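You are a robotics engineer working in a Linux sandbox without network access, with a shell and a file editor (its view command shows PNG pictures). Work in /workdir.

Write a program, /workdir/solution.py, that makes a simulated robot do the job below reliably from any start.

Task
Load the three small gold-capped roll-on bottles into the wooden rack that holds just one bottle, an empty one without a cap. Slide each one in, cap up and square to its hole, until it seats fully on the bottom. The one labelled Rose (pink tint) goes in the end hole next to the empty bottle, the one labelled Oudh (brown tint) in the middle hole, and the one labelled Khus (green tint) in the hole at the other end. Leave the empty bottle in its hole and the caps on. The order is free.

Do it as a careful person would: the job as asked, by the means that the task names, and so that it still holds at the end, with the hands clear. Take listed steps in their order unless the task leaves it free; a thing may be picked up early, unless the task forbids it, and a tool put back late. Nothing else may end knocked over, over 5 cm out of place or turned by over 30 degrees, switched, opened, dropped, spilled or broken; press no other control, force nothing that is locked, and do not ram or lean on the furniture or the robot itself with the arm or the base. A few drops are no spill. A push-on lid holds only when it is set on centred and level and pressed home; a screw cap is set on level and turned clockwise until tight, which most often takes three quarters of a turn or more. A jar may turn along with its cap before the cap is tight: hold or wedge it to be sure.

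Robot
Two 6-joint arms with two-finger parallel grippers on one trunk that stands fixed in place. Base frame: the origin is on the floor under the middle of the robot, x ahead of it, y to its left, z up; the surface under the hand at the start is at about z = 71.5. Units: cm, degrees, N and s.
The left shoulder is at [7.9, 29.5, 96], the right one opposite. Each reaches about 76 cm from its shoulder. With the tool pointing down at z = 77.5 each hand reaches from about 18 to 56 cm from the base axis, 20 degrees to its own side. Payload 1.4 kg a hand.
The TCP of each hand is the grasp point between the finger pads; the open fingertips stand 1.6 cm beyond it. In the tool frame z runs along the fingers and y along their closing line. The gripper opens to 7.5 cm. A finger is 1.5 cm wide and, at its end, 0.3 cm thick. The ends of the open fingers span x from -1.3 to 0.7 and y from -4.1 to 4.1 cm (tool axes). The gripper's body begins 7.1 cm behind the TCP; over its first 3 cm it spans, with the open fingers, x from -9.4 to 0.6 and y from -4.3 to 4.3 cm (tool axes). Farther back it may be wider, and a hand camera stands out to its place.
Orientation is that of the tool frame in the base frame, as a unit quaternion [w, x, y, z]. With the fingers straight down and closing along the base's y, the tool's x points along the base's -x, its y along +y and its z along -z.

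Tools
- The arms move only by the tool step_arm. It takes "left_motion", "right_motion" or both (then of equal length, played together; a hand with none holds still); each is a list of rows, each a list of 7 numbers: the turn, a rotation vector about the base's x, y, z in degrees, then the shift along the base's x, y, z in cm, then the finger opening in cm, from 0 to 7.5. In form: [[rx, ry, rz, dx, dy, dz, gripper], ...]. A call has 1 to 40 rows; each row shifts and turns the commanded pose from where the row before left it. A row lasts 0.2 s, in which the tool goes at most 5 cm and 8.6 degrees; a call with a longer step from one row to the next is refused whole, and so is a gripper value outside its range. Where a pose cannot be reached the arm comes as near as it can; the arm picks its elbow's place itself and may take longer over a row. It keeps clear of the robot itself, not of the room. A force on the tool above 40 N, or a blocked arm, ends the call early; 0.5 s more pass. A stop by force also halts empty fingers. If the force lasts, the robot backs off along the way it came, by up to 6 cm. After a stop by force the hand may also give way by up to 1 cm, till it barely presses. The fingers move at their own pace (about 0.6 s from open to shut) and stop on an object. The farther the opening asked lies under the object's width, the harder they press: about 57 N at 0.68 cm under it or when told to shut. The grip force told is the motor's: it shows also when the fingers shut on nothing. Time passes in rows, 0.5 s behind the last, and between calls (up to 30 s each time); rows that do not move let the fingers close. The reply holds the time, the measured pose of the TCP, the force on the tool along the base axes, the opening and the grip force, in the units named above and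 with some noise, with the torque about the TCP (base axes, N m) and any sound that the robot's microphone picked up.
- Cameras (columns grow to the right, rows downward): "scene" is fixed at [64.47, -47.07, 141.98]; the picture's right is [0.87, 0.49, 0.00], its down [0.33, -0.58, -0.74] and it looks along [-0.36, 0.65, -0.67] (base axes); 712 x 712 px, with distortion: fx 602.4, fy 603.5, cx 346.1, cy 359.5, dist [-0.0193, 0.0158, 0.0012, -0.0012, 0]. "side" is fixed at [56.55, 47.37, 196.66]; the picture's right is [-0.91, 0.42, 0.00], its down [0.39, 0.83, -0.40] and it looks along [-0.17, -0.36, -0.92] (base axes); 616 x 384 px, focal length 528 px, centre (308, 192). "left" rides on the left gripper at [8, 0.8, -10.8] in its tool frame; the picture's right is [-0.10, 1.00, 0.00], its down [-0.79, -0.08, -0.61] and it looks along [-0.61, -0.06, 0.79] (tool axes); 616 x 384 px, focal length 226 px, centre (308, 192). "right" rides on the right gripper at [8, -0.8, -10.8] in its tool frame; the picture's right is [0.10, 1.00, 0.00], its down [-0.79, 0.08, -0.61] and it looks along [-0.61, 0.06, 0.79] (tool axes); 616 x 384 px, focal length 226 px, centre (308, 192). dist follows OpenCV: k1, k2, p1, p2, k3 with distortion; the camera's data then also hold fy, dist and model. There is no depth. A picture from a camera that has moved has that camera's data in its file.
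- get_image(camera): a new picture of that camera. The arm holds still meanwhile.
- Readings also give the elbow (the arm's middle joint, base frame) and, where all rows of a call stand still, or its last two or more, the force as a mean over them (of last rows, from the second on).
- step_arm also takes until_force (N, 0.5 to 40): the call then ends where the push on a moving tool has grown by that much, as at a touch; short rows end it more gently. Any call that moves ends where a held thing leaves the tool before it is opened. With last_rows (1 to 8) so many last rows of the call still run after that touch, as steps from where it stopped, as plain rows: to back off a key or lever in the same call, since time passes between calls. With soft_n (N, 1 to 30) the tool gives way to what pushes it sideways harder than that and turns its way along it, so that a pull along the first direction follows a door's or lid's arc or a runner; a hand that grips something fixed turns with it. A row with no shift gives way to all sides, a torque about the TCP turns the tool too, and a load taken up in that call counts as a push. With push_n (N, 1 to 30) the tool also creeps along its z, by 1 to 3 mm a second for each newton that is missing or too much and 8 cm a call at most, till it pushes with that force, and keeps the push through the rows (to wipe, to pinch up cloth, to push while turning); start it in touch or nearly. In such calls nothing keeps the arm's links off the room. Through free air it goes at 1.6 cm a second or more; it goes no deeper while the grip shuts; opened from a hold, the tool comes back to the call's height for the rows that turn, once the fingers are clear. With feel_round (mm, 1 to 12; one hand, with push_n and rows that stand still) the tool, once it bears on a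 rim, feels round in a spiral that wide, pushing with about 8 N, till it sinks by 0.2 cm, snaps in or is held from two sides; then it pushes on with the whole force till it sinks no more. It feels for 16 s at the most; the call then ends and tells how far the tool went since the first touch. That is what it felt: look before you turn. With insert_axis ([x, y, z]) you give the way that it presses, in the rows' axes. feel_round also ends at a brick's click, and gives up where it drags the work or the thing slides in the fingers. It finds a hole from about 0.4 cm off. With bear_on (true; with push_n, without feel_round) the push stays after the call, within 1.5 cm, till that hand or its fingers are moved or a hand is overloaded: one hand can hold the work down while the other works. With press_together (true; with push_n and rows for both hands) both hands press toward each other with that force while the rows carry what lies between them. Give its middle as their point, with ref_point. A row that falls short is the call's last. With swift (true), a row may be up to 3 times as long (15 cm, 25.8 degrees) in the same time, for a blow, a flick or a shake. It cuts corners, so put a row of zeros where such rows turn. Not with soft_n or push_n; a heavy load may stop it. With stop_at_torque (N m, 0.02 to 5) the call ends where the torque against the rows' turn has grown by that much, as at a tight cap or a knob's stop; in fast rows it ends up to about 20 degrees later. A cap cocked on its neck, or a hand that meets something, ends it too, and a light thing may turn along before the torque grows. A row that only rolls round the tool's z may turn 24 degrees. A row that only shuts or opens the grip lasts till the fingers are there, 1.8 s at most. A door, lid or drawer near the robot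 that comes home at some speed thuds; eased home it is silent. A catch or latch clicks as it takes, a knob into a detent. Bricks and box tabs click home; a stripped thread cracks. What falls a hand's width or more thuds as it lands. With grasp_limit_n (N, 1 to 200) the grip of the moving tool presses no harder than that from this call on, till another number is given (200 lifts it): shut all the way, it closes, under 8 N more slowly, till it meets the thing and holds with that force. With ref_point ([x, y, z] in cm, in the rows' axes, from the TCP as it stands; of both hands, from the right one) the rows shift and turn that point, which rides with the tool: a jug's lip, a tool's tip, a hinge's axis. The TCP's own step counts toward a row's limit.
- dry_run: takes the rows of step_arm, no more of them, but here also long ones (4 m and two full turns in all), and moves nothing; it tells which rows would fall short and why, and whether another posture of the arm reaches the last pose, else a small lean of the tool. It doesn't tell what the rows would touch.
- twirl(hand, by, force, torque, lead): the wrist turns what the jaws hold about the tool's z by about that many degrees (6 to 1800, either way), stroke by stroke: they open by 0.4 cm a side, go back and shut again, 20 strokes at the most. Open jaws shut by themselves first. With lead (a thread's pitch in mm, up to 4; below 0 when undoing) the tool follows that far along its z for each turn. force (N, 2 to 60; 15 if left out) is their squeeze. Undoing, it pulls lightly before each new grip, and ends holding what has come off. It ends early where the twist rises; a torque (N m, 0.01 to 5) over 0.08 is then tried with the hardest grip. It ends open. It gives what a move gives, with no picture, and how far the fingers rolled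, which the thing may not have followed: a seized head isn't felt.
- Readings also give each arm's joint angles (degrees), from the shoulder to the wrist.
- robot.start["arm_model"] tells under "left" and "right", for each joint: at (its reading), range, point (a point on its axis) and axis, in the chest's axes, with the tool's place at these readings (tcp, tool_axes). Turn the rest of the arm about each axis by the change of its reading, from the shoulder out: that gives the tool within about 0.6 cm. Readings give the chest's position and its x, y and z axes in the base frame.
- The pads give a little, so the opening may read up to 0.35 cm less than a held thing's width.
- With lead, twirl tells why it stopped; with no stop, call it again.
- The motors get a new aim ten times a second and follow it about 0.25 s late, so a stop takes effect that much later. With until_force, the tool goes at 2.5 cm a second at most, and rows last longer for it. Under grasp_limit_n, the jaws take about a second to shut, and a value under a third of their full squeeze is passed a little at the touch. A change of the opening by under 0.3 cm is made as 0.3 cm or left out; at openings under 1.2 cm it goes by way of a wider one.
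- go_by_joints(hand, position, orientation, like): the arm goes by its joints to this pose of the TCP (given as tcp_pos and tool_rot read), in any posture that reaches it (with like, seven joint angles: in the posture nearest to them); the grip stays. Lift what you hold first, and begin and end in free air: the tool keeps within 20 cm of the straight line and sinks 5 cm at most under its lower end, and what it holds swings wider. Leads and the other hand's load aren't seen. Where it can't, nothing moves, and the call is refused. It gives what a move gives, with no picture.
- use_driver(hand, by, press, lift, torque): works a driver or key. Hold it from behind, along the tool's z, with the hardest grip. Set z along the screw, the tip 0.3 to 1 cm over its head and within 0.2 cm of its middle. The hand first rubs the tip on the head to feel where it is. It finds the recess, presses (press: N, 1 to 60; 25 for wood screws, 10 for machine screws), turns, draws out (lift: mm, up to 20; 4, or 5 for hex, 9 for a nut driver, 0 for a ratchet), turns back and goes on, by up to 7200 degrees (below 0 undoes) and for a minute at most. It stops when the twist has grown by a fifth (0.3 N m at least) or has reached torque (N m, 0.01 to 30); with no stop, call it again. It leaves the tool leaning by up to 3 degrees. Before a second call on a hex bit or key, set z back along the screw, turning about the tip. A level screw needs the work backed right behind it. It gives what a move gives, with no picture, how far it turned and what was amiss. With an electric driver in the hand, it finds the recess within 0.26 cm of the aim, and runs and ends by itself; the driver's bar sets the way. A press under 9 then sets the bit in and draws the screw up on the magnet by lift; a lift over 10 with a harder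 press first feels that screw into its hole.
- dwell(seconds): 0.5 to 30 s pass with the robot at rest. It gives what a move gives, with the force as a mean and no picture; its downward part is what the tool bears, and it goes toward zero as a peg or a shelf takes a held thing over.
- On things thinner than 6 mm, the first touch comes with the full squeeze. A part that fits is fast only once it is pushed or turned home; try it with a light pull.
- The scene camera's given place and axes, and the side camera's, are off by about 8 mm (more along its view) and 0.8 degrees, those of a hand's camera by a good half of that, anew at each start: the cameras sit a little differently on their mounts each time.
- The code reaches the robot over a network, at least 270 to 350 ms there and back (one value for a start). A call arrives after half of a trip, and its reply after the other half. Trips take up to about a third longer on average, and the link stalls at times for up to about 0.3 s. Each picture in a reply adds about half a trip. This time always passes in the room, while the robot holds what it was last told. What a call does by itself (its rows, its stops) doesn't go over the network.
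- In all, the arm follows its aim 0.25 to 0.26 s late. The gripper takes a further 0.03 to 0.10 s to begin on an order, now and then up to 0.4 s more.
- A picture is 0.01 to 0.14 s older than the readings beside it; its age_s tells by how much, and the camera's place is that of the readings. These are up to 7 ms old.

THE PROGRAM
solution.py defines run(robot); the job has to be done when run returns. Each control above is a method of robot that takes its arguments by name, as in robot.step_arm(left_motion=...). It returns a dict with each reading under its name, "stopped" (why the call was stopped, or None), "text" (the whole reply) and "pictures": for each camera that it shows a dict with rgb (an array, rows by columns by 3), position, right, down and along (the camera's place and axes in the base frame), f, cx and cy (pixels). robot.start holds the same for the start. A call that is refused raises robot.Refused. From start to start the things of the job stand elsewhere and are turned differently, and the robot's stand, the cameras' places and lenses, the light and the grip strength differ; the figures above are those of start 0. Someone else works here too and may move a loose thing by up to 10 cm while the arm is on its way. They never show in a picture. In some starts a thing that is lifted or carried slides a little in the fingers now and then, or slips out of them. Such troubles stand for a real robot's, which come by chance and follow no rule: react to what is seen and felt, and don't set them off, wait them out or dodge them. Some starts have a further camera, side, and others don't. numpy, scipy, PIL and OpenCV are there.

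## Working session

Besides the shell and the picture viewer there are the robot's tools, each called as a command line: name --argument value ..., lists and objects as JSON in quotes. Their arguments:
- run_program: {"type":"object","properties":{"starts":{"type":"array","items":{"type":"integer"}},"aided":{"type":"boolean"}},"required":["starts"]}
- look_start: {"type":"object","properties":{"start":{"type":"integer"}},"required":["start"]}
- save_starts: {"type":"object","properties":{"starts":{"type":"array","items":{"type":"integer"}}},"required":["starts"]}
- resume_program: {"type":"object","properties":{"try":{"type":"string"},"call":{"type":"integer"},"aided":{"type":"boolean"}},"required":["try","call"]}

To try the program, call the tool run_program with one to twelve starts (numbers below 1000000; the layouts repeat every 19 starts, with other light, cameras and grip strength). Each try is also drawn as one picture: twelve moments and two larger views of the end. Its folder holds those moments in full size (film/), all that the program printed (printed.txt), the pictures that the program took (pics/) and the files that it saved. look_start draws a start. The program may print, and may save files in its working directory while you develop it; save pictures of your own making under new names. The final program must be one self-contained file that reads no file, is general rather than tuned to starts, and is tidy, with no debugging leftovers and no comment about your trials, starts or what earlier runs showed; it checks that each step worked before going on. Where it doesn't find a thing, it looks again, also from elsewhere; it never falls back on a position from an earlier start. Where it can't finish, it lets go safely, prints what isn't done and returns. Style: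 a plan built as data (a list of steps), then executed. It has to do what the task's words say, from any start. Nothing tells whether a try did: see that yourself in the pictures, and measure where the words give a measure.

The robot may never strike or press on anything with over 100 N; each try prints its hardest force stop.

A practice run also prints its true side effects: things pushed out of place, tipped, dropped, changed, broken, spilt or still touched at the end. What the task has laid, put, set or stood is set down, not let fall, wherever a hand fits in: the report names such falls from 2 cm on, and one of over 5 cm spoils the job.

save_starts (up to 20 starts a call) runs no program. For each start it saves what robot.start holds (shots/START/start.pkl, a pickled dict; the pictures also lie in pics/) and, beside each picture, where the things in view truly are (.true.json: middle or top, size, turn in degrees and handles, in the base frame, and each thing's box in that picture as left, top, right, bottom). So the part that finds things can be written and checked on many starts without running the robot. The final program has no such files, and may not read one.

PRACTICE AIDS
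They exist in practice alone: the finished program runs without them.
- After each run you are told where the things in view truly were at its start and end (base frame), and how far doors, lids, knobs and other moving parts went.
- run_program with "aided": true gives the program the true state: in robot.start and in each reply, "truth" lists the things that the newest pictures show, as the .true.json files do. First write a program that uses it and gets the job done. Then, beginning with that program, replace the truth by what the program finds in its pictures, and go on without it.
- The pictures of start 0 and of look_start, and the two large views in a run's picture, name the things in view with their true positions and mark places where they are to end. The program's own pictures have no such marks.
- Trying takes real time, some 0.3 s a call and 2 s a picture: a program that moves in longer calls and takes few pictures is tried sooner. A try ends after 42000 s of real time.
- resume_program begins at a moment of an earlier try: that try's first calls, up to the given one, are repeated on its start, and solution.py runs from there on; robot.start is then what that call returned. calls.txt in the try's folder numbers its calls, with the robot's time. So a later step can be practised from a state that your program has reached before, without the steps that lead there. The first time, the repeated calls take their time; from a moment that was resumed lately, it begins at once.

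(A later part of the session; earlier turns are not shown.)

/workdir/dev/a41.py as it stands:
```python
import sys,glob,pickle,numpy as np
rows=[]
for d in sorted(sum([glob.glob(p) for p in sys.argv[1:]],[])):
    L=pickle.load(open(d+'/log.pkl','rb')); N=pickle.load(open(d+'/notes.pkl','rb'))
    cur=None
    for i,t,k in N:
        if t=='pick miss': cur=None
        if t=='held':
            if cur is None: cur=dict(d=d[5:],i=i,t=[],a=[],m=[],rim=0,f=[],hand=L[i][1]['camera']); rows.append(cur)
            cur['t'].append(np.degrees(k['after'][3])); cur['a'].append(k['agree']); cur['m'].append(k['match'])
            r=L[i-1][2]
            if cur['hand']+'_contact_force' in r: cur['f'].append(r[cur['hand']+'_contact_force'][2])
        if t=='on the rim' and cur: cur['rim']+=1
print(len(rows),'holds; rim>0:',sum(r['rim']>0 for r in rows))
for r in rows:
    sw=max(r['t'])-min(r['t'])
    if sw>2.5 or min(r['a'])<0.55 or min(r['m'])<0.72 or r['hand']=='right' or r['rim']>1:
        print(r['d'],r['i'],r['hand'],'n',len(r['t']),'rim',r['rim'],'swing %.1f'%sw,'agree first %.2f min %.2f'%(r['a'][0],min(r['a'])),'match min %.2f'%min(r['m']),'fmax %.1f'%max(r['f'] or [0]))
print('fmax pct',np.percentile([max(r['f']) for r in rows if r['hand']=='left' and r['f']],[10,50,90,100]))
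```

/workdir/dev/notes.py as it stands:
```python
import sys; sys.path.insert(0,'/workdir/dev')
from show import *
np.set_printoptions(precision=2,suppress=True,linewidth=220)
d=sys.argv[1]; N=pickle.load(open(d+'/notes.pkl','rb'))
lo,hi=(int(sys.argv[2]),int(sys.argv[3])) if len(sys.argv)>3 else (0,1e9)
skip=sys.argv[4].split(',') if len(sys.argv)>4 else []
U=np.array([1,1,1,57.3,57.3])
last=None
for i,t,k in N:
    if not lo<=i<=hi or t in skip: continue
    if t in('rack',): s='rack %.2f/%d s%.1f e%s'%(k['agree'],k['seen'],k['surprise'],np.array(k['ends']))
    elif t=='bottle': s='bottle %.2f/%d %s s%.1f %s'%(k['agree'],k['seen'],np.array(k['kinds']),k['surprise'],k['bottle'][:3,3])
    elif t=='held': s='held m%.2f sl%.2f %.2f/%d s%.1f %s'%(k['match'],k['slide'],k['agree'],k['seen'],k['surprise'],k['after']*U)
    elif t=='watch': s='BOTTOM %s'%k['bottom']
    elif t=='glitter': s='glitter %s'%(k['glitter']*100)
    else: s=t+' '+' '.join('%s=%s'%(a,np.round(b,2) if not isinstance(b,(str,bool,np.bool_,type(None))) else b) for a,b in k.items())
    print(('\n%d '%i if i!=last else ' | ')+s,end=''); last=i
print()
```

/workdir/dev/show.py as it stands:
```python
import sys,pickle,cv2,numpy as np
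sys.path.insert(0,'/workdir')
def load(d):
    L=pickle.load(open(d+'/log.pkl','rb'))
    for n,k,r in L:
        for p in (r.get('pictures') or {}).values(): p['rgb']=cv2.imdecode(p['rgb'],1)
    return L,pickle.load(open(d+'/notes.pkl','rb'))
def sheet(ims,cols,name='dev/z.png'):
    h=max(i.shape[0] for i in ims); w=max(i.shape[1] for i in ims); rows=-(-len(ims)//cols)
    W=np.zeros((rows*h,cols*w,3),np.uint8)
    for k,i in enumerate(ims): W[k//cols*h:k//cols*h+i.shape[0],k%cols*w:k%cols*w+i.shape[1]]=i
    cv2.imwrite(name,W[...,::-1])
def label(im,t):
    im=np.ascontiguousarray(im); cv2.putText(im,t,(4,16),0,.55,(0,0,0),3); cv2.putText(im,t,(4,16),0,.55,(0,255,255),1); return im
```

run_program --starts '[99,110,111,112,113,114,115,116,117,118,119,121]'

```text
start 99: the program ran to its end; ended at 352 s after 282 calls; force stops 0; side effects: none; picture: runs/020_start99/film.png
truly, at the start (base frame, cm): labelled roll-on bottle middle [55.2, 8.5, 74.8], turned -135.0 degrees; first sales rack hole top [34.1, -12.6, 72.3], turned -135.0 degrees; labelled roll-on bottle middle [46.0, 3.5, 74.8], turned -135.0 degrees; third sales rack hole top [29.0, -17.7, 72.3], turned -135.0 degrees; labelled roll-on bottle middle [41.0, -5.7, 74.8], turned -135.0 degrees; fifth sales rack hole top [23.9, -22.8, 72.3], turned -135.0 degrees; roll-on bottle middle [31.5, -15.1, 75.6], turned -135.0 degrees; felt pen middle [47.7, -25.0, 71.9], turned -37.0 degrees; syringe plunger middle [52.1, -30.4, 72.4], slid to -0.0 (shut 0.0, open 5.8); syringe middle [53.5, -29.3, 72.4], turned -141.0 degrees; sales rack middle [29.0, -17.7, 73.0], turned -135.0 degrees; gold cap middle [41.0, -5.7, 78.1], turned -135.0 degrees; roll-on bottle middle [55.7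, -52.4, 87.8], turned -115.0 degrees; tester card middle [26.9, -46.7, 71.5], turned -131.0 degrees; roller plug middle [57.0, -14.5, 72.5], turned 62.0 degrees; black screw cap middle [60.0, -52.0, 85.8], turned -135.0 degrees
truly, at the end (base frame, cm): labelled roll-on bottle middle [34.2, -13.6, 75.6], turned -137.0 degrees; first sales rack hole top [34.1, -13.3, 72.3], turned -133.0 degrees; labelled roll-on bottle middle [29.3, -18.9, 75.6], turned -136.0 degrees; third sales rack hole top [29.3, -18.6, 72.3], turned -133.0 degrees; labelled roll-on bottle middle [24.4, -24.2, 75.6], turned -143.0 degrees; fifth sales rack hole top [24.4, -23.9, 72.3], turned -133.0 degrees; roll-on bottle middle [31.7, -16.0, 75.6], turned -133.0 degrees; tester card middle [26.9, -46.7, 71.5], turned -131.0 degrees; tester card middle [20.5, -54.4, 71.5], turned -140.0 degrees; gold cap middle [24.4, -24.2, 78.9], turned -143.0 degrees; small glass beaker middle [11.3, -65.1, 74.4], turned -135.0 degrees; small steel funnel middle [21.6, -68.9, 73.5], turned -135.0 degrees; gold cap middle [29.3, -18.9, 78.9], turned -136.0 degrees; roll-on bottle middle [55.7, -52.4, 87.8], turned -115.0 degrees; atomiser button middle [24.7, -79.9, 81.3], slid to -0.0 (shut 0.0, open 0.6); sales rack middle [29.3, -18.6, 73.0], turned -133.0 degrees
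truly, parts that move: syringe plunger slides from 0 (shut) to 58 (open) mm: -0 at the start, -0 to -0 on the way, -0 at the end; atomiser button slides from 0 (shut) to 6 (open) mm: -0 at the start, -0 to -0 on the way, -0 at the end
Khus: left hand, tilt 30, heading -65
Oudh: left hand, tilt 30, heading -53
Rose: left hand, tilt 30, heading -53
All three bottles are seated.

start 110: the program ran to its end; ended at 309 s after 203 calls; force stops 0; side effects: none; picture: runs/020_start110/film.png
truly, at the start (base frame, cm): labelled roll-on bottle middle [72.8, 19.1, 74.8], turned -135.0 degrees; first sales rack hole top [51.8, -2.0, 72.3], turned -135.0 degrees; labelled roll-on bottle middle [63.6, 14.2, 74.8], turned -135.0 degrees; third sales rack hole top [46.7, -7.1, 72.3], turned -135.0 degrees; labelled roll-on bottle middle [58.7, 5.0, 74.8], turned -135.0 degrees; fifth sales rack hole top [41.6, -12.2, 72.3], turned -135.0 degrees; roll-on bottle middle [49.2, -4.5, 75.6], turned -135.0 degrees; sales rack middle [46.7, -7.1, 73.0], turned -135.0 degrees; gold cap middle [58.7, 5.0, 78.1], turned -135.0 degrees; tester card middle [44.6, -36.1, 71.5], turned -131.0 degrees; felt pen middle [65.4, -14.3, 71.9], turned -37.0 degrees; gold cap middle [63.6, 14.2, 78.1], turned -135.0 degrees; tester card middle [38.2, -43.8, 71.5], turned -140.0 degrees; syringe plunger middle [69.8, -19.8, 72.4], slid to -0.0 (shut 0.0, open 5.8)
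truly, at the end (base frame, cm): labelled roll-on bottle middle [52.0, -2.2, 75.6], turned -132.0 degrees; first sales rack hole top [51.9, -2.1, 72.3], turned -133.0 degrees; labelled roll-on bottle middle [47.2, -7.4, 75.6], turned -131.0 degrees; third sales rack hole top [46.9, -7.4, 72.3], turned -133.0 degrees; labelled roll-on bottle middle [42.1, -12.8, 75.6], turned -139.0 degrees; fifth sales rack hole top [42.0, -12.6, 72.3], turned -133.0 degrees; roll-on bottle middle [49.4, -4.7, 75.6], turned -135.0 degrees; small glass beaker middle [29.0, -54.4, 74.4], turned -135.0 degrees; sponge middle [22.3, -64.0, 72.8]; tester card middle [38.2, -43.8, 71.5], turned -140.0 degrees; small steel funnel middle [39.3, -58.3, 73.5], turned -135.0 degrees; atomiser button middle [42.4, -69.3, 81.3], slid to -0.0 (shut 0.0, open 0.6); tester card middle [44.6, -36.1, 71.5], turned -131.0 degrees; rose water atomiser middle [42.4, -69.3, 75.8], turned -135.0 degrees; kitchen scale middle [12.7, -77.1, 72.4], turned -135.0 degrees; gold cap middle [42.1, -12.8, 78.9], turned -139.0 degrees
truly, parts that move: syringe plunger slides from 0 (shut) to 58 (open) mm: -0 at the start, -0 to -0 on the way, -0 at the end; atomiser button slides from 0 (shut) to 6 (open) mm: -0 at the start, -0 to -0 on the way, -0 at the end
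Khus: left hand, tilt 30, heading -46
Oudh: left hand, tilt 34, heading -26
Rose: left hand, tilt 50, heading -9
All three bottles are seated.

start 111: the program ran to its end; ended at 227 s after 182 calls; force stops 0; side effects: none; picture: runs/020_start111/film.png
truly, at the start (base frame, cm): labelled roll-on bottle middle [62.2, 15.6, 74.8], turned -135.0 degrees; first sales rack hole top [41.2, -5.5, 72.3], turned -135.0 degrees; labelled roll-on bottle middle [53.0, 10.6, 74.8], turned -135.0 degrees; third sales rack hole top [36.1, -10.6, 72.3], turned -135.0 degrees; labelled roll-on bottle middle [48.1, 1.4, 74.8], turned -135.0 degrees; fifth sales rack hole top [31.0, -15.7, 72.3], turned -135.0 degrees; roll-on bottle middle [38.6, -8.1, 75.6], turned -135.0 degrees; sales rack middle [36.1, -10.6, 73.0], turned -135.0 degrees; gold cap middle [48.1, 1.4, 78.1], turned -135.0 degrees; felt pen middle [54.8, -17.9, 71.9], turned -37.0 degrees; tester card middle [33.9, -39.6, 71.5], turned -131.0 degrees; gold cap middle [53.0, 10.6, 78.1], turned -135.0 degrees; syringe plunger middle [59.2, -23.3, 72.4], slid to -0.0 (shut 0.0, open 5.8); syringe middle [60.6, -22.2, 72.4], turned -141.0 degrees; roller plug middle [64.0, -7.4, 72.5], turned 62.0 degrees; tester card middle [27.6, -47.4, 71.5], turned -140.0 degrees
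truly, at the end (base frame, cm): labelled roll-on bottle middle [41.5, -5.8, 75.6], turned -136.0 degrees; first sales rack hole top [41.3, -5.7, 72.3], turned -136.0 degrees; labelled roll-on bottle middle [36.3, -10.9, 75.6], turned -136.0 degrees; third sales rack hole top [36.2, -10.7, 72.3], turned -136.0 degrees; labelled roll-on bottle middle [31.1, -15.8, 75.6], turned -146.0 degrees; fifth sales rack hole top [31.0, -15.7, 72.3], turned -136.0 degrees; roll-on bottle middle [38.8, -8.2, 75.6], turned -136.0 degrees; small glass beaker middle [18.4, -58.0, 74.4], turned -135.0 degrees; tester card middle [27.6, -47.4, 71.5], turned -140.0 degrees; tester card middle [33.9, -39.6, 71.5], turned -131.0 degrees; small steel funnel middle [28.6, -61.9, 73.5], turned -135.0 degrees; atomiser button middle [31.8, -72.8, 81.3], slid to -0.0 (shut 0.0, open 0.6); sponge middle [11.7, -67.5, 72.8]; rose water atomiser middle [31.8, -72.8, 75.8], turned -135.0 degrees; gold cap middle [31.1, -15.8, 78.9], turned -146.0 degrees; roll-on bottle middle [62.7, -45.3, 87.8], turned -115.0 degrees
truly, parts that move: syringe plunger slides from 0 (shut) to 58 (open) mm: -0 at the start, -0 to -0 on the way, -0 at the end; atomiser button slides from 0 (shut) to 6 (open) mm: -0 at the start, -0 to -0 on the way, -0 at the end
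Khus: left hand, tilt 30, heading -35
Oudh: left hand, tilt 30, heading -23
Rose: left hand, tilt 30, heading -25
All three bottles are seated.

start 112: the program ran to its end; ended at 211 s after 150 calls; force stops 0; side effects: none; picture: runs/020_start112/film.png
truly, at the start (base frame, cm): labelled roll-on bottle middle [65.8, 19.1, 74.8], turned -135.0 degrees; first sales rack hole top [44.7, -2.0, 72.3], turned -135.0 degrees; labelled roll-on bottle middle [56.6, 14.2, 74.8], turned -135.0 degrees; third sales rack hole top [39.6, -7.1, 72.3], turned -135.0 degrees; labelled roll-on bottle middle [51.6, 5.0, 74.8], turned -135.0 degrees; fifth sales rack hole top [34.5, -12.2, 72.3], turned -135.0 degrees; roll-on bottle middle [42.1, -4.5, 75.6], turned -135.0 degrees; gold cap middle [56.6, 14.2, 78.1], turned -135.0 degrees; gold cap middle [51.6, 5.0, 78.1], turned -135.0 degrees; sales rack middle [39.6, -7.1, 73.0], turned -135.0 degrees; gold cap middle [65.8, 19.1, 78.1], turned -135.0 degrees; tester card middle [37.5, -36.1, 71.5], turned -131.0 degrees; felt pen middle [58.4, -14.3, 71.9], turned -37.0 degrees; tester card middle [31.1, -43.8, 71.5], turned -140.0 degrees; syringe plunger middle [62.7, -19.8, 72.4], slid to -0.0 (shut 0.0, open 5.8); roller plug middle [67.6, -3.9, 72.5], turned 62.0 degrees
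truly, at the end (base frame, cm): labelled roll-on bottle middle [45.0, -2.2, 75.6], turned -135.0 degrees; first sales rack hole top [44.8, -2.1, 72.3], turned -135.0 degrees; labelled roll-on bottle middle [39.9, -7.3, 75.6], turned -136.0 degrees; third sales rack hole top [39.7, -7.2, 72.3], turned -135.0 degrees; labelled roll-on bottle middle [34.7, -12.4, 75.6], turned -133.0 degrees; fifth sales rack hole top [34.6, -12.2, 72.3], turned -135.0 degrees; roll-on bottle middle [42.3, -4.6, 75.6], turned -135.0 degrees; small glass beaker middle [21.9, -54.4, 74.4], turned -135.0 degrees; tester card middle [31.1, -43.8, 71.5], turned -140.0 degrees; small steel funnel middle [32.2, -58.3, 73.5], turned -135.0 degrees; atomiser button middle [35.4, -69.3, 81.3], slid to -0.0 (shut 0.0, open 0.6); sponge middle [15.2, -64.0, 72.8]; tester card middle [37.5, -36.1, 71.5], turned -131.0 degrees; rose water atomiser middle [35.4, -69.3, 75.8], turned -135.0 degrees; gold cap middle [34.7, -12.4, 78.9], turned -133.0 degrees; oil pump middle [36.1, -87.7, 90.4], slid to -0.0 (shut 0.0, open 1.3)
truly, parts that move: syringe plunger slides from 0 (shut) to 58 (open) mm: -0 at the start, -0 to -0 on the way, -0 at the end; atomiser button slides from 0 (shut) to 6 (open) mm: -0 at the start, -0 to -0 on the way, -0 at the end; oil pump slides from 0 (shut) to 13 (open) mm: -0 at the start, -0 to -0 on the way, -0 at the end
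Khus: left hand, tilt 30, heading -49
Oudh: left hand, tilt 30, heading -28
Rose: left hand, tilt 34, heading -30
All three bottles are seated.

start 113: the program ran to its end; ended at 205 s after 125 calls; force stops 0; side effects: none; picture: runs/020_start113/film.png
truly, at the start (base frame, cm): labelled roll-on bottle middle [72.8, 19.1, 74.8], turned -135.0 degrees; first sales rack hole top [51.8, -2.0, 72.3], turned -135.0 degrees; labelled roll-on bottle middle [63.6, 14.1, 74.8], turned -135.0 degrees; third sales rack hole top [46.7, -7.1, 72.3], turned -135.0 degrees; labelled roll-on bottle middle [58.7, 4.9, 74.8], turned -135.0 degrees; fifth sales rack hole top [41.6, -12.2, 72.3], turned -135.0 degrees; roll-on bottle middle [49.2, -4.5, 75.6], turned -135.0 degrees; sales rack middle [46.7, -7.1, 73.0], turned -135.0 degrees; tester card middle [44.5, -36.1, 71.5], turned -131.0 degrees; gold cap middle [58.7, 4.9, 78.1], turned -135.0 degrees; felt pen middle [65.4, -14.3, 71.9], turned -37.0 degrees; tester card middle [38.2, -43.8, 71.5], turned -140.0 degrees; syringe plunger middle [69.8, -19.8, 72.4], slid to -0.0 (shut 0.0, open 5.8); syringe middle [71.2, -18.6, 72.4], turned -141.0 degrees; gold cap middle [63.6, 14.1, 78.1], turned -135.0 degrees
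truly, at the end (base frame, cm): labelled roll-on bottle middle [52.0, -2.2, 75.6], turned -141.0 degrees; first sales rack hole top [51.9, -2.1, 72.3], turned -133.0 degrees; labelled roll-on bottle middle [47.1, -7.4, 75.6], turned -142.0 degrees; third sales rack hole top [46.9, -7.4, 72.3], turned -133.0 degrees; labelled roll-on bottle middle [42.1, -12.7, 75.6], turned -140.0 degrees; fifth sales rack hole top [42.0, -12.6, 72.3], turned -133.0 degrees; roll-on bottle middle [49.4, -4.7, 75.6], turned -134.0 degrees; small glass beaker middle [29.0, -54.4, 74.4], turned -135.0 degrees; sponge middle [22.3, -64.0, 72.8]; tester card middle [38.2, -43.8, 71.5], turned -140.0 degrees; small steel funnel middle [39.2, -58.3, 73.5], turned -135.0 degrees; atomiser button middle [42.4, -69.3, 81.3], slid to -0.0 (shut 0.0, open 0.6); tester card middle [44.5, -36.1, 71.5], turned -131.0 degrees; rose water atomiser middle [42.4, -69.3, 75.8], turned -135.0 degrees; kitchen scale middle [12.7, -77.1, 72.4], turned -135.0 degrees; kitchen scale tare button middle [2.8, -74.9, 73.4], slid to -0.0 (shut 0.0, open 0.2)
truly, parts that move: syringe plunger slides from 0 (shut) to 58 (open) mm: -0 at the start, -0 to -0 on the way, -0 at the end; atomiser button slides from 0 (shut) to 6 (open) mm: -0 at the start, -0 to -0 on the way, -0 at the end; kitchen scale tare button slides from 0 (shut) to 2 (open) mm: -0 at the start, -0 to -0 on the way, -0 at the end
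Khus: left hand, tilt 30, heading -46
Oudh: left hand, tilt 34, heading -26
Rose: left hand, tilt 50, heading -9
All three bottles are seated.

start 114: the program ran to its end; ended at 335 s after 263 calls; force stops 0; side effects: none; picture: runs/020_start114/film.png
truly, at the start (base frame, cm): labelled roll-on bottle middle [62.2, 22.6, 74.8], turned -135.0 degrees; first sales rack hole top [41.2, 1.6, 72.3], turned -135.0 degrees; labelled roll-on bottle middle [53.0, 17.7, 74.8], turned -135.0 degrees; third sales rack hole top [36.1, -3.5, 72.3], turned -135.0 degrees; labelled roll-on bottle middle [48.1, 8.5, 74.8], turned -135.0 degrees; fifth sales rack hole top [31.0, -8.6, 72.3], turned -135.0 degrees; roll-on bottle middle [38.6, -1.0, 75.6], turned -135.0 degrees; sales rack middle [36.1, -3.5, 73.0], turned -135.0 degrees; gold cap middle [48.1, 8.5, 78.1], turned -135.0 degrees; tester card middle [33.9, -32.5, 71.5], turned -131.0 degrees; felt pen middle [54.8, -10.8, 71.9], turned -37.0 degrees; syringe plunger middle [59.2, -16.3, 72.4], slid to -0.0 (shut 0.0, open 5.8); syringe middle [60.6, -15.1, 72.4], turned -141.0 degrees; tester card middle [27.6, -40.3, 71.5], turned -140.0 degrees; gold cap middle [53.0, 17.7, 78.1], turned -135.0 degrees; roller plug middle [64.0, -0.4, 72.5], turned 62.0 degrees
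truly, at the end (base frame, cm): labelled roll-on bottle middle [41.5, 1.5, 75.6], turned -136.0 degrees; first sales rack hole top [41.3, 1.6, 72.3], turned -135.0 degrees; labelled roll-on bottle middle [36.4, -3.4, 75.6], turned -138.0 degrees; third sales rack hole top [36.2, -3.4, 72.3], turned -135.0 degrees; labelled roll-on bottle middle [31.1, -8.5, 75.6], turned -140.0 degrees; fifth sales rack hole top [31.1, -8.5, 72.3], turned -135.0 degrees; roll-on bottle middle [38.8, -0.9, 75.6], turned -135.0 degrees; small glass beaker middle [18.4, -50.9, 74.4], turned -135.0 degrees; atomiser button middle [31.8, -65.8, 81.3], slid to -0.0 (shut 0.0, open 0.6); small steel funnel middle [28.6, -54.8, 73.5], turned -135.0 degrees; tester card middle [27.6, -40.3, 71.5], turned -140.0 degrees; sponge middle [11.7, -60.4, 72.8]; rose water atomiser middle [31.8, -65.8, 75.8], turned -135.0 degrees; tester card middle [33.9, -32.5, 71.5], turned -131.0 degrees; oil pump middle [32.6, -84.2, 90.4], slid to -0.0 (shut 0.0, open 1.3); kitchen scale middle [2.1, -73.5, 72.4], turned -135.0 degrees
truly, parts that move: syringe plunger slides from 0 (shut) to 58 (open) mm: -0 at the start, -0 to -0 on the way, -0 at the end; atomiser button slides from 0 (shut) to 6 (open) mm: -0 at the start, -0 to -0 on the way, -0 at the end; oil pump slides from 0 (shut) to 13 (open) mm: -0 at the start, -0 to -0 on the way, -0 at the end
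Khus: right hand, tilt 30, heading 42
Oudh: right hand, tilt 54, heading 35
Rose: right hand, tilt 30, heading -33
load Rose: it is not where it was
Rose: right hand, tilt 30, heading -32
load Rose: it is not where it was
Rose: right hand, tilt 30, heading -33
load Rose: it is not where it was
Rose: left hand, tilt 30, heading -26
All three bottles are seated.

start 115: the program ran to its end; ended at 253 s after 172 calls; force stops 0; side effects: none; picture: runs/020_start115/film.png
truly, at the start (base frame, cm): labelled roll-on bottle middle [65.8, 4.9, 74.8], turned -135.0 degrees; first sales rack hole top [44.7, -16.1, 72.3], turned -135.0 degrees; labelled roll-on bottle middle [56.6, 0.0, 74.8], turned -135.0 degrees; third sales rack hole top [39.6, -21.2, 72.3], turned -135.0 degrees; labelled roll-on bottle middle [51.6, -9.2, 74.8], turned -135.0 degrees; fifth sales rack hole top [34.5, -26.3, 72.3], turned -135.0 degrees; roll-on bottle middle [42.1, -18.7, 75.6], turned -135.0 degrees; sales rack middle [39.6, -21.2, 73.0], turned -135.0 degrees; gold cap middle [51.6, -9.2, 78.1], turned -135.0 degrees; felt pen middle [58.4, -28.5, 71.9], turned -37.0 degrees; gold cap middle [56.6, 0.0, 78.1], turned -135.0 degrees; tester card middle [37.5, -50.2, 71.5], turned -131.0 degrees; syringe plunger middle [62.7, -33.9, 72.4], slid to -0.0 (shut 0.0, open 5.8); syringe middle [64.2, -32.8, 72.4], turned -141.0 degrees; roller plug middle [67.6, -18.0, 72.5], turned 62.0 degrees; steel plug dish middle [69.3, -19.1, 72.3], turned -135.0 degrees
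truly, at the end (base frame, cm): labelled roll-on bottle middle [45.1, -16.5, 75.6], turned -142.0 degrees; first sales rack hole top [44.9, -16.4, 72.3], turned -137.0 degrees; labelled roll-on bottle middle [39.8, -21.5, 75.6], turned -141.0 degrees; third sales rack hole top [39.7, -21.3, 72.3], turned -137.0 degrees; labelled roll-on bottle middle [34.4, -26.2, 75.6], turned -138.0 degrees; fifth sales rack hole top [34.4, -26.3, 72.3], turned -137.0 degrees; roll-on bottle middle [42.3, -18.8, 75.6], turned -136.0 degrees; tester card middle [31.1, -58.0, 71.5], turned -140.0 degrees; tester card middle [37.5, -50.2, 71.5], turned -131.0 degrees; gold cap middle [34.4, -26.2, 78.9], turned -138.0 degrees; small glass beaker middle [21.9, -68.6, 74.4], turned -135.0 degrees; gold cap middle [39.8, -21.5, 78.9], turned -141.0 degrees; small steel funnel middle [32.2, -72.5, 73.5], turned -135.0 degrees; sponge middle [15.2, -78.1, 72.8]; sales rack middle [39.7, -21.3, 73.0], turned -137.0 degrees; atomiser button middle [35.4, -83.4, 81.3], slid to -0.0 (shut 0.0, open 0.6)
truly, parts that move: syringe plunger slides from 0 (shut) to 58 (open) mm: -0 at the start, -0 to -0 on the way, -0 at the end; atomiser button slides from 0 (shut) to 6 (open) mm: -0 at the start, -0 to -0 on the way, -0 at the end
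Khus: left hand, tilt 42, heading -41
Oudh: left hand, tilt 38, heading -31
Rose: left hand, tilt 50, heading -44
All three bottles are seated.

start 116: the program ran to its end; ended at 261 s after 235 calls; force stops 0; side effects: none; picture: runs/020_start116/film.png
truly, at the start (base frame, cm): labelled roll-on bottle middle [55.2, 15.6, 74.8], turned -135.0 degrees; first sales rack hole top [34.1, -5.5, 72.3], turned -135.0 degrees; labelled roll-on bottle middle [46.0, 10.6, 74.8], turned -135.0 degrees; third sales rack hole top [29.0, -10.6, 72.3], turned -135.0 degrees; labelled roll-on bottle middle [41.0, 1.4, 74.8], turned -135.0 degrees; fifth sales rack hole top [23.9, -15.7, 72.3], turned -135.0 degrees; roll-on bottle middle [31.5, -8.1, 75.6], turned -135.0 degrees; gold cap middle [41.0, 1.4, 78.1], turned -135.0 degrees; sales rack middle [29.0, -10.6, 73.0], turned -135.0 degrees; felt pen middle [47.7, -17.9, 71.9], turned -37.0 degrees; syringe plunger middle [52.1, -23.3, 72.4], slid to -0.0 (shut 0.0, open 5.8); syringe middle [53.5, -22.2, 72.4], turned -141.0 degrees; roller plug middle [57.0, -7.4, 72.5], turned 62.0 degrees; gold cap middle [46.0, 10.6, 78.1], turned -135.0 degrees; steel plug dish middle [58.7, -8.5, 72.3], turned -135.0 degrees; roller plug middle [59.8, -10.4, 72.5], turned -31.0 degrees
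truly, at the end (base frame, cm): labelled roll-on bottle middle [34.2, -5.7, 75.6], turned -139.0 degrees; first sales rack hole top [34.1, -5.5, 72.3], turned -135.0 degrees; labelled roll-on bottle middle [29.0, -10.7, 75.6], turned -150.0 degrees; third sales rack hole top [29.0, -10.6, 72.3], turned -135.0 degrees; labelled roll-on bottle middle [24.0, -15.8, 75.6], turned -132.0 degrees; fifth sales rack hole top [23.9, -15.7, 72.3], turned -135.0 degrees; roll-on bottle middle [31.6, -8.1, 75.6], turned -135.0 degrees; tester card middle [20.5, -47.4, 71.5], turned -140.0 degrees; tester card middle [26.9, -39.6, 71.5], turned -131.0 degrees; small glass beaker middle [11.3, -58.0, 74.4], turned -135.0 degrees; small steel funnel middle [21.6, -61.9, 73.5], turned -135.0 degrees; atomiser button middle [24.7, -72.8, 81.3], slid to -0.0 (shut 0.0, open 0.6); roll-on bottle middle [55.7, -45.3, 87.8], turned -115.0 degrees; rose water atomiser middle [24.7, -72.8, 75.8], turned -135.0 degrees; gold cap middle [24.0, -15.8, 78.9], turned -132.0 degrees; sponge middle [4.6, -67.5, 72.8]
truly, parts that move: syringe plunger slides from 0 (shut) to 58 (open) mm: -0 at the start, -0 to -0 on the way, -0 at the end; atomiser button slides from 0 (shut) to 6 (open) mm: -0 at the start, -0 to -0 on the way, -0 at the end
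Khus: left hand, tilt 30, heading -78
Oudh: left hand, tilt 30, heading -54
Rose: left hand, tilt 30, heading -25
All three bottles are seated.

start 117: the program ran to its end; ended at 245 s after 167 calls; force stops 0; side effects: none; picture: runs/020_start117/film.png
truly, at the start (base frame, cm): labelled roll-on bottle middle [62.2, 8.5, 74.8], turned -135.0 degrees; first sales rack hole top [41.2, -12.6, 72.3], turned -135.0 degrees; labelled roll-on bottle middle [53.0, 3.5, 74.8], turned -135.0 degrees; third sales rack hole top [36.1, -17.7, 72.3], turned -135.0 degrees; labelled roll-on bottle middle [48.1, -5.7, 74.8], turned -135.0 degrees; fifth sales rack hole top [31.0, -22.8, 72.3], turned -135.0 degrees; roll-on bottle middle [38.6, -15.1, 75.6], turned -135.0 degrees; sales rack middle [36.1, -17.7, 73.0], turned -135.0 degrees; gold cap middle [48.1, -5.7, 78.1], turned -135.0 degrees; tester card middle [33.9, -46.7, 71.5], turned -131.0 degrees; felt pen middle [54.8, -25.0, 71.9], turned -37.0 degrees; syringe plunger middle [59.2, -30.4, 72.4], slid to -0.0 (shut 0.0, open 5.8); syringe middle [60.6, -29.3, 72.4], turned -141.0 degrees; tester card middle [27.6, -54.4, 71.5], turned -140.0 degrees; gold cap middle [53.0, 3.5, 78.1], turned -135.0 degrees; roller plug middle [64.0, -14.5, 72.5], turned 62.0 degrees
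truly, at the end (base frame, cm): labelled roll-on bottle middle [41.5, -12.9, 75.6], turned -126.0 degrees; first sales rack hole top [41.4, -12.8, 72.3], turned -136.0 degrees; labelled roll-on bottle middle [36.2, -18.0, 75.6], turned -132.0 degrees; third sales rack hole top [36.2, -17.8, 72.3], turned -136.0 degrees; labelled roll-on bottle middle [31.1, -22.9, 75.6], turned -139.0 degrees; fifth sales rack hole top [30.9, -22.7, 72.3], turned -136.0 degrees; roll-on bottle middle [38.8, -15.3, 75.6], turned -136.0 degrees; tester card middle [27.6, -54.4, 71.5], turned -140.0 degrees; tester card middle [33.9, -46.7, 71.5], turned -131.0 degrees; small glass beaker middle [18.4, -65.1, 74.4], turned -135.0 degrees; gold cap middle [31.1, -22.9, 78.9], turned -139.0 degrees; small steel funnel middle [28.6, -68.9, 73.5], turned -135.0 degrees; gold cap middle [36.2, -18.0, 78.9], turned -132.0 degrees; atomiser button middle [31.8, -79.9, 81.3], slid to -0.0 (shut 0.0, open 0.6); sponge middle [11.7, -74.6, 72.8]; sales rack middle [36.2, -17.8, 73.0], turned -136.0 degrees
truly, parts that move: syringe plunger slides from 0 (shut) to 58 (open) mm: -0 at the start, -0 to -0 on the way, -0 at the end; atomiser button slides from 0 (shut) to 6 (open) mm: -0 at the start, -0 to -0 on the way, -0 at the end
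Khus: left hand, tilt 30, heading -42
Oudh: left hand, tilt 30, heading -61
Rose: left hand, tilt 34, heading -32
All three bottles are seated.

start 118: the program ran to its end; ended at 223 s after 192 calls; force stops 0; side effects: none; picture: runs/020_start118/film.png
truly, at the start (base frame, cm): labelled roll-on bottle middle [55.2, 8.5, 74.8], turned -135.0 degrees; first sales rack hole top [34.1, -12.6, 72.3], turned -135.0 degrees; labelled roll-on bottle middle [46.0, 3.5, 74.8], turned -135.0 degrees; third sales rack hole top [29.0, -17.7, 72.3], turned -135.0 degrees; labelled roll-on bottle middle [41.0, -5.7, 74.8], turned -135.0 degrees; fifth sales rack hole top [23.9, -22.8, 72.3], turned -135.0 degrees; roll-on bottle middle [31.5, -15.1, 75.6], turned -135.0 degrees; sales rack middle [29.0, -17.7, 73.0], turned -135.0 degrees; gold cap middle [41.0, -5.7, 78.1], turned -135.0 degrees; felt pen middle [47.7, -25.0, 71.9], turned -37.0 degrees; syringe plunger middle [52.1, -30.4, 72.4], slid to -0.0 (shut 0.0, open 5.8); syringe middle [53.5, -29.3, 72.4], turned -141.0 degrees; gold cap middle [46.0, 3.5, 78.1], turned -135.0 degrees; roller plug middle [57.0, -14.5, 72.5], turned 62.0 degrees; tester card middle [26.9, -46.7, 71.5], turned -131.0 degrees; steel plug dish middle [58.7, -15.6, 72.3], turned -135.0 degrees
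truly, at the end (base frame, cm): labelled roll-on bottle middle [34.3, -13.0, 75.6], turned -136.0 degrees; first sales rack hole top [34.2, -12.8, 72.3], turned -135.0 degrees; labelled roll-on bottle middle [29.1, -18.1, 75.6], turned -137.0 degrees; third sales rack hole top [29.1, -17.9, 72.3], turned -135.0 degrees; labelled roll-on bottle middle [24.0, -23.1, 75.6], turned -142.0 degrees; fifth sales rack hole top [24.0, -22.9, 72.3], turned -135.0 degrees; roll-on bottle middle [31.7, -15.3, 75.6], turned -135.0 degrees; tester card middle [26.9, -46.7, 71.5], turned -131.0 degrees; tester card middle [20.5, -54.4, 71.5], turned -140.0 degrees; gold cap middle [24.0, -23.1, 78.9], turned -142.0 degrees; small glass beaker middle [11.3, -65.1, 74.4], turned -135.0 degrees; small steel funnel middle [21.6, -68.9, 73.5], turned -135.0 degrees; roll-on bottle middle [55.7, -52.4, 87.8], turned -115.0 degrees; gold cap middle [29.1, -18.1, 78.9], turned -137.0 degrees; atomiser button middle [24.7, -79.9, 81.3], slid to -0.0 (shut 0.0, open 0.6); black screw cap middle [60.0, -52.0, 85.8], turned -135.0 degrees
truly, parts that move: syringe plunger slides from 0 (shut) to 58 (open) mm: -0 at the start, -0 to -0 on the way, -0 at the end; atomiser button slides from 0 (shut) to 6 (open) mm: -0 at the start, -0 to -0 on the way, -0 at the end
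Khus: left hand, tilt 30, heading -65
Oudh: left hand, tilt 30, heading -63
Rose: left hand, tilt 30, heading -53
All three bottles are seated.

start 119: the program ran to its end; ended at 205 s after 155 calls; force stops 0; side effects: none; picture: runs/020_start119/film.png
truly, at the start (base frame, cm): labelled roll-on bottle middle [62.2, 15.6, 74.8], turned -135.0 degrees; first sales rack hole top [41.2, -5.5, 72.3], turned -135.0 degrees; labelled roll-on bottle middle [53.0, 10.6, 74.8], turned -135.0 degrees; third sales rack hole top [36.1, -10.6, 72.3], turned -135.0 degrees; labelled roll-on bottle middle [48.1, 1.4, 74.8], turned -135.0 degrees; fifth sales rack hole top [31.0, -15.7, 72.3], turned -135.0 degrees; roll-on bottle middle [38.6, -8.1, 75.6], turned -135.0 degrees; sales rack middle [36.1, -10.6, 73.0], turned -135.0 degrees; gold cap middle [48.1, 1.4, 78.1], turned -135.0 degrees; gold cap middle [53.0, 10.6, 78.1], turned -135.0 degrees; felt pen middle [54.8, -17.9, 71.9], turned -37.0 degrees; gold cap middle [62.2, 15.6, 78.1], turned -135.0 degrees; tester card middle [33.9, -39.6, 71.5], turned -131.0 degrees; syringe plunger middle [59.2, -23.3, 72.4], slid to -0.0 (shut 0.0, open 5.8); syringe middle [60.6, -22.2, 72.4], turned -141.0 degrees; roller plug middle [64.0, -7.4, 72.5], turned 62.0 degrees
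truly, at the end (base frame, cm): labelled roll-on bottle middle [41.4, -5.7, 75.6], turned -135.0 degrees; first sales rack hole top [41.2, -5.6, 72.3], turned -135.0 degrees; labelled roll-on bottle middle [36.3, -10.8, 75.6], turned -135.0 degrees; third sales rack hole top [36.1, -10.7, 72.3], turned -135.0 degrees; labelled roll-on bottle middle [31.2, -15.9, 75.6], turned -143.0 degrees; fifth sales rack hole top [31.0, -15.8, 72.3], turned -135.0 degrees; roll-on bottle middle [38.7, -8.1, 75.6], turned -135.0 degrees; small glass beaker middle [18.4, -58.0, 74.4], turned -135.0 degrees; tester card middle [27.6, -47.4, 71.5], turned -140.0 degrees; tester card middle [33.9, -39.6, 71.5], turned -131.0 degrees; small steel funnel middle [28.6, -61.9, 73.5], turned -135.0 degrees; atomiser button middle [31.8, -72.8, 81.3], slid to -0.0 (shut 0.0, open 0.6); sponge middle [11.7, -67.5, 72.8]; rose water atomiser middle [31.8, -72.8, 75.8], turned -135.0 degrees; gold cap middle [31.2, -15.9, 78.9], turned -143.0 degrees; roll-on bottle middle [62.7, -45.3, 87.8], turned -115.0 degrees
truly, parts that move: syringe plunger slides from 0 (shut) to 58 (open) mm: -0 at the start, -0 to -0 on the way, -0 at the end; atomiser button slides from 0 (shut) to 6 (open) mm: -0 at the start, -0 to -0 on the way, -0 at the end
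Khus: left hand, tilt 30, heading -35
Oudh: left hand, tilt 30, heading -23
Rose: left hand, tilt 30, heading -25
All three bottles are seated.

start 121: the program ran to its end; ended at 231 s after 140 calls; force stops 0; side effects: none; picture: runs/020_start121/film.png
truly, at the start (base frame, cm): labelled roll-on bottle middle [72.8, 19.1, 74.8], turned -135.0 degrees; first sales rack hole top [51.8, -2.0, 72.3], turned -135.0 degrees; labelled roll-on bottle middle [63.6, 14.2, 74.8], turned -135.0 degrees; third sales rack hole top [46.7, -7.1, 72.3], turned -135.0 degrees; labelled roll-on bottle middle [58.7, 5.0, 74.8], turned -135.0 degrees; fifth sales rack hole top [41.6, -12.2, 72.3], turned -135.0 degrees; roll-on bottle middle [49.2, -4.5, 75.6], turned -135.0 degrees; sales rack middle [46.7, -7.1, 73.0], turned -135.0 degrees; tester card middle [44.6, -36.1, 71.5], turned -131.0 degrees; gold cap middle [58.7, 5.0, 78.1], turned -135.0 degrees; tester card middle [38.2, -43.8, 71.5], turned -140.0 degrees; gold cap middle [63.6, 14.2, 78.1], turned -135.0 degrees; felt pen middle [65.4, -14.3, 71.9], turned -37.0 degrees
truly, at the end (base frame, cm): labelled roll-on bottle middle [51.9, -2.1, 75.6], turned -126.0 degrees; first sales rack hole top [51.7, -2.0, 72.3], turned -135.0 degrees; labelled roll-on bottle middle [46.7, -7.2, 75.6], turned -142.0 degrees; third sales rack hole top [46.6, -7.1, 72.3], turned -135.0 degrees; labelled roll-on bottle middle [41.6, -12.3, 75.6], turned -139.0 degrees; fifth sales rack hole top [41.6, -12.2, 72.3], turned -135.0 degrees; roll-on bottle middle [49.2, -4.5, 75.6], turned -136.0 degrees; small glass beaker middle [29.0, -54.4, 74.4], turned -135.0 degrees; sponge middle [22.3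, -64.0, 72.8]; tester card middle [38.2, -43.8, 71.5], turned -140.0 degrees; small steel funnel middle [39.3, -58.3, 73.5], turned -135.0 degrees; atomiser button middle [42.4, -69.3, 81.3], slid to -0.0 (shut 0.0, open 0.6); tester card middle [44.6, -36.1, 71.5], turned -131.0 degrees; rose water atomiser middle [42.4, -69.3, 75.8], turned -135.0 degrees; kitchen scale middle [12.7, -77.1, 72.4], turned -135.0 degrees
truly, parts that move: syringe plunger slides from 0 (shut) to 58 (open) mm: -0 at the start, -0 to -0 on the way, -0 at the end; atomiser button slides from 0 (shut) to 6 (open) mm: -0 at the start, -0 to -0 on the way, -0 at the end
Khus: left hand, tilt 30, heading -45
Oudh: left hand, tilt 34, heading -26
Rose: left hand, tilt 50, heading -9
All three bottles are seated.
```

```bash
cd /workdir && python3 dev/notes.py runs/020_start114 0 500 | cut -c1-240 | awk '$1<40 || ($1>130 && $1<230)' | head -70; cat dev/a42.py; python3 dev/a41.py 'runs/020_*'
```

```text
7 search rack agree=[0.95 0.91 0.7 ] seen=[188 150 220] surprise=1.6
10 rack 0.97/210 s2.0 e[1.]
14 rack 0.95/205 s1.4 e[1.]
18 rack 0.94/207 s2.0 e[1.] | glitter [ 3.37  4.25  7.32 16.06  3.94]
22 guess score=1.02 at=[49.5  9.  71.5] axis=[0. 0. 1.] | bottle 0.90/63 [1.   0.95 0.71 1.   0.93] s2.4 [49.38  8.9  71.46] | bottle 0.89/63 [1.   0.9  0.71 1.   0.93] s2.6 [48.93  8.54 71.46] | bottle 0.59/63 [0.   0.67 0.71 0.14 0.86] s3
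26 guess score=0.89 at=[ 34.75 -68.75  71.5 ] axis=[0. 0. 1.] | bottle 0.37/63 [0.14 0.67 0.14 0.57 0.14] s3.3 [ 34.51 -68.33  71.46] | bottle 0.37/63 [0.   0.67 0.   0.71 0.29] s3.0 [ 34.02 -67.83  71.47] | bottle 0.59/63 [1.   0.43 0.79 1
28 guess score=1.04 at=[54.5  18.25 71.5 ] axis=[0. 0. 1.] | bottle 0.86/63 [1.   0.9  0.79 0.86 0.79] s3.2 [54.38 18.07 71.46] | bottle 0.35/63 [0.   0.24 0.21 0.57 0.71] s3.5 [53.63 17.36 71.46] | bottle 0.84/63 [1.   0.95 0.79 0.86 0.64]
131 rack 0.00/0 s0.0 e[] | bottle 0.79/56 [1.   0.76 0.71 0.   0.79] s3.3 [54.34 17.95 71.39] | pick miss miss=[-0.46  0.15 -0.07]
133 rack 0.00/0 s0.0 e[] | bottle 0.77/56 [1.   0.76 0.71 0.   0.71] s3.2 [54.34 17.94 71.39] | pick miss miss=[-0.49  0.11 -0.08]
135 rack 0.00/0 s0.0 e[] | bottle 0.84/56 [1.   0.81 0.71 0.   0.93] s3.0 [54.35 17.96 71.39] | pick miss miss=[-0.51  0.09 -0.06]
137 bottle 0.89/36 [1.   0.83 0.86 0.   0.9 ] s2.5 [54.3  17.96 71.39]
139 held m0.98 sl0.00 0.78/36 s2.4 [-0.14 -0.    5.35 54.08  0.07]
144 held m0.84 sl0.00 0.72/36 s2.4 [-0.14  0.01  5.35 54.05  0.04] | rack 1.00/121 s1.5 e[] | BOTTOM [-5.55 -4.9   9.5 ]
147 held m0.95 sl0.00 0.78/36 s2.5 [-0.14  0.01  5.35 54.    0.04] | rack 0.89/104 s2.1 e[] | BOTTOM [-0.23 -0.27  1.64]
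149 held m0.94 sl0.00 0.81/36 s2.7 [-0.14  0.    5.35 53.99  0.04] | rack 0.98/100 s1.7 e[] | BOTTOM [-0.26 -0.24  0.9 ]
151 held m0.95 sl0.00 0.72/36 s2.7 [-0.14  0.    5.35 53.98  0.07] | rack 0.98/106 s2.1 e[] | BOTTOM [-0.14 -0.09  0.47]
153 held m0.95 sl0.00 0.86/36 s2.4 [-0.14 -0.    5.35 53.92  0.13] | rack 0.99/111 s1.7 e[] | BOTTOM [-0.02  0.02 -0.55]
155 held m0.96 sl-0.00 0.84/25 s1.9 [-0.14 -0.    5.35 53.86  0.17] | rack 0.94/118 s1.8 e[1.] | BOTTOM [-0.03  0.02 -2.19]
157 held m0.96 sl0.00 0.87/23 s1.9 [-0.14 -0.01  5.35 53.83  0.19] | rack 0.93/121 s2.5 e[0.67] | BOTTOM [ 0.13  0.17 -2.28]
161 rack 0.69/164 s2.1 e[0.83] | search rack agree=[0.56 0.69 0.48] seen=[202 164 220] surprise=2.04 | bottle 0.88/43 [0.86 1.   0.71 0.   0.75] s2.7 [37.69 -3.25 72.24] | seated found=True at=[ 0.13  0.06 -2.29]
165 grasp text=Rose: right hand, tilt 30, heading -33
168 rack 0.00/0 s0.0 e[] | bottle 0.16/63 [0.43 0.1  0.   0.29 0.21] s2.4 [ 35.99 -69.88  71.38] | guess score=0.84 at=[ 35.49 -67.2   71.5 ] axis=[0. 0. 1.] | bottle 0.37/63 [0.43 0.67 0.14 0.14 0.21] s3.5 [ 35.64 -67.45  71.42] | bottle 0
176 guess score=0.91 at=[ 35.   -68.25  71.5 ] axis=[0. 0. 1.] | bottle 0.24/63 [0.   0.52 0.   0.43 0.07] s3.3 [ 34.85 -68.22  71.42] | bottle 0.35/63 [0.71 0.38 0.21 0.57 0.14] s3.7 [ 34.16 -67.35  71.42] | bottle 0.62/63 [1.   0.57 0.64 
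179 grasp text=Rose: right hand, tilt 30, heading -32
182 rack 0.00/0 s0.0 e[] | bottle 0.33/63 [0.71 0.14 0.14 0.71 0.43] s2.9 [ 36.69 -69.73  71.35] | guess score=0.89 at=[ 36.18 -67.2   71.5 ] axis=[0. 0. 1.] | bottle 0.29/63 [0.57 0.48 0.   0.14 0.21] s3.0 [ 35.9  -66.96  71.42] | bottle 0
190 guess score=0.9 at=[ 35.25 -68.5   71.5 ] axis=[0. 0. 1.] | bottle 0.19/63 [0.   0.33 0.   0.29 0.21] s3.1 [ 35.2  -68.29  71.43] | bottle 0.32/63 [0.29 0.38 0.36 0.71 0.  ] s3.6 [ 34.52 -67.67  71.43] | bottle 0.60/63 [1.   0.52 0.79 1
194 grasp text=Rose: right hand, tilt 30, heading -33
197 rack 0.00/0 s0.0 e[] | bottle 0.25/63 [0.   0.1  0.14 0.57 0.57] s2.9 [ 36.22 -69.37  71.35] | guess score=0.93 at=[ 35.21 -66.99  71.5 ] axis=[0. 0. 1.] | bottle 0.24/63 [0.57 0.43 0.   0.   0.14] s3.3 [ 35.26 -67.07  71.42] | bottle 0
205 guess score=0.93 at=[ 35.5 -68.5  71.5] axis=[0. 0. 1.] | bottle 0.30/63 [0.   0.67 0.07 0.43 0.07] s3.5 [ 35.17 -68.09  71.42] | bottle 0.33/63 [0.   0.67 0.14 0.57 0.07] s3.4 [ 34.92 -67.83  71.42] | bottle 0.52/63 [1.   0.33 0.64 1. 
209 guess score=0.98 at=[64.   23.75 71.5 ] axis=[0. 0. 1.] | bottle 0.78/63 [1.   1.   0.57 1.   0.43] s3.3 [63.72 23.48 71.42] | bottle 0.78/63 [1.   1.   0.57 1.   0.43] s3.3 [63.46 23.26 71.43] | bottle 0.46/63 [0.14 0.38 0.64 0.43 0.57
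211 grasp text=Rose: left hand, tilt 30, heading -26
215 search rack agree=[0.88 0.67 0.67] seen=[220 220 220] surprise=1.94
219 rack 0.90/220 s2.3 e[1. 1.]
222 rack 0.87/220 s2.2 e[1. 1.]
226 rack 0.93/220 s2.1 e[1. 1.]
228 rack 0.00/0 s0.0 e[] | bottle 0.78/63 [1.   0.9  0.5  1.   0.64] s3.1 [63.6  23.51 71.25]
import sys; sys.path.insert(0,'dev')
from show import *
ims=[]
for a in sys.argv[1:]:
    d,ii=a.split(':'); L,N=load('runs/'+d)
    for i in map(int,ii.split(',')):
        for c,p in L[i][2]['pictures'].items(): ims.append(label(p['rgb'],'%s %d'%(d,i)))
sheet(ims,3 if len(ims)>4 else 2)
36 holds; rim>0: 11
020_start110 42 left n 33 rim 3 swing 0.3 agree first 0.90 min 0.87 match min 0.93 fmax 5.0
020_start114 63 right n 8 rim 0 swing 0.4 agree first 0.74 min 0.71 match min 0.87 fmax 8.3
020_start114 139 right n 8 rim 0 swing 0.2 agree first 0.78 min 0.72 match min 0.84 fmax 4.9
020_start115 43 left n 26 rim 2 swing 0.8 agree first 0.87 min 0.74 match min 0.85 fmax 3.7
020_start116 130 left n 21 rim 2 swing 0.5 agree first 0.90 min 0.79 match min 0.92 fmax 7.5
020_start99 61 left n 30 rim 3 swing 0.3 agree first 0.98 min 0.85 match min 0.94 fmax 6.3
020_start99 151 left n 22 rim 2 swing 0.3 agree first 0.68 min 0.68 match min 0.94 fmax 3.8
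020_start99 224 left n 25 rim 3 swing 0.4 agree first 0.72 min 0.72 match min 0.95 fmax 3.7
fmax pct [3.3  3.95 5.47 7.5 ]
```

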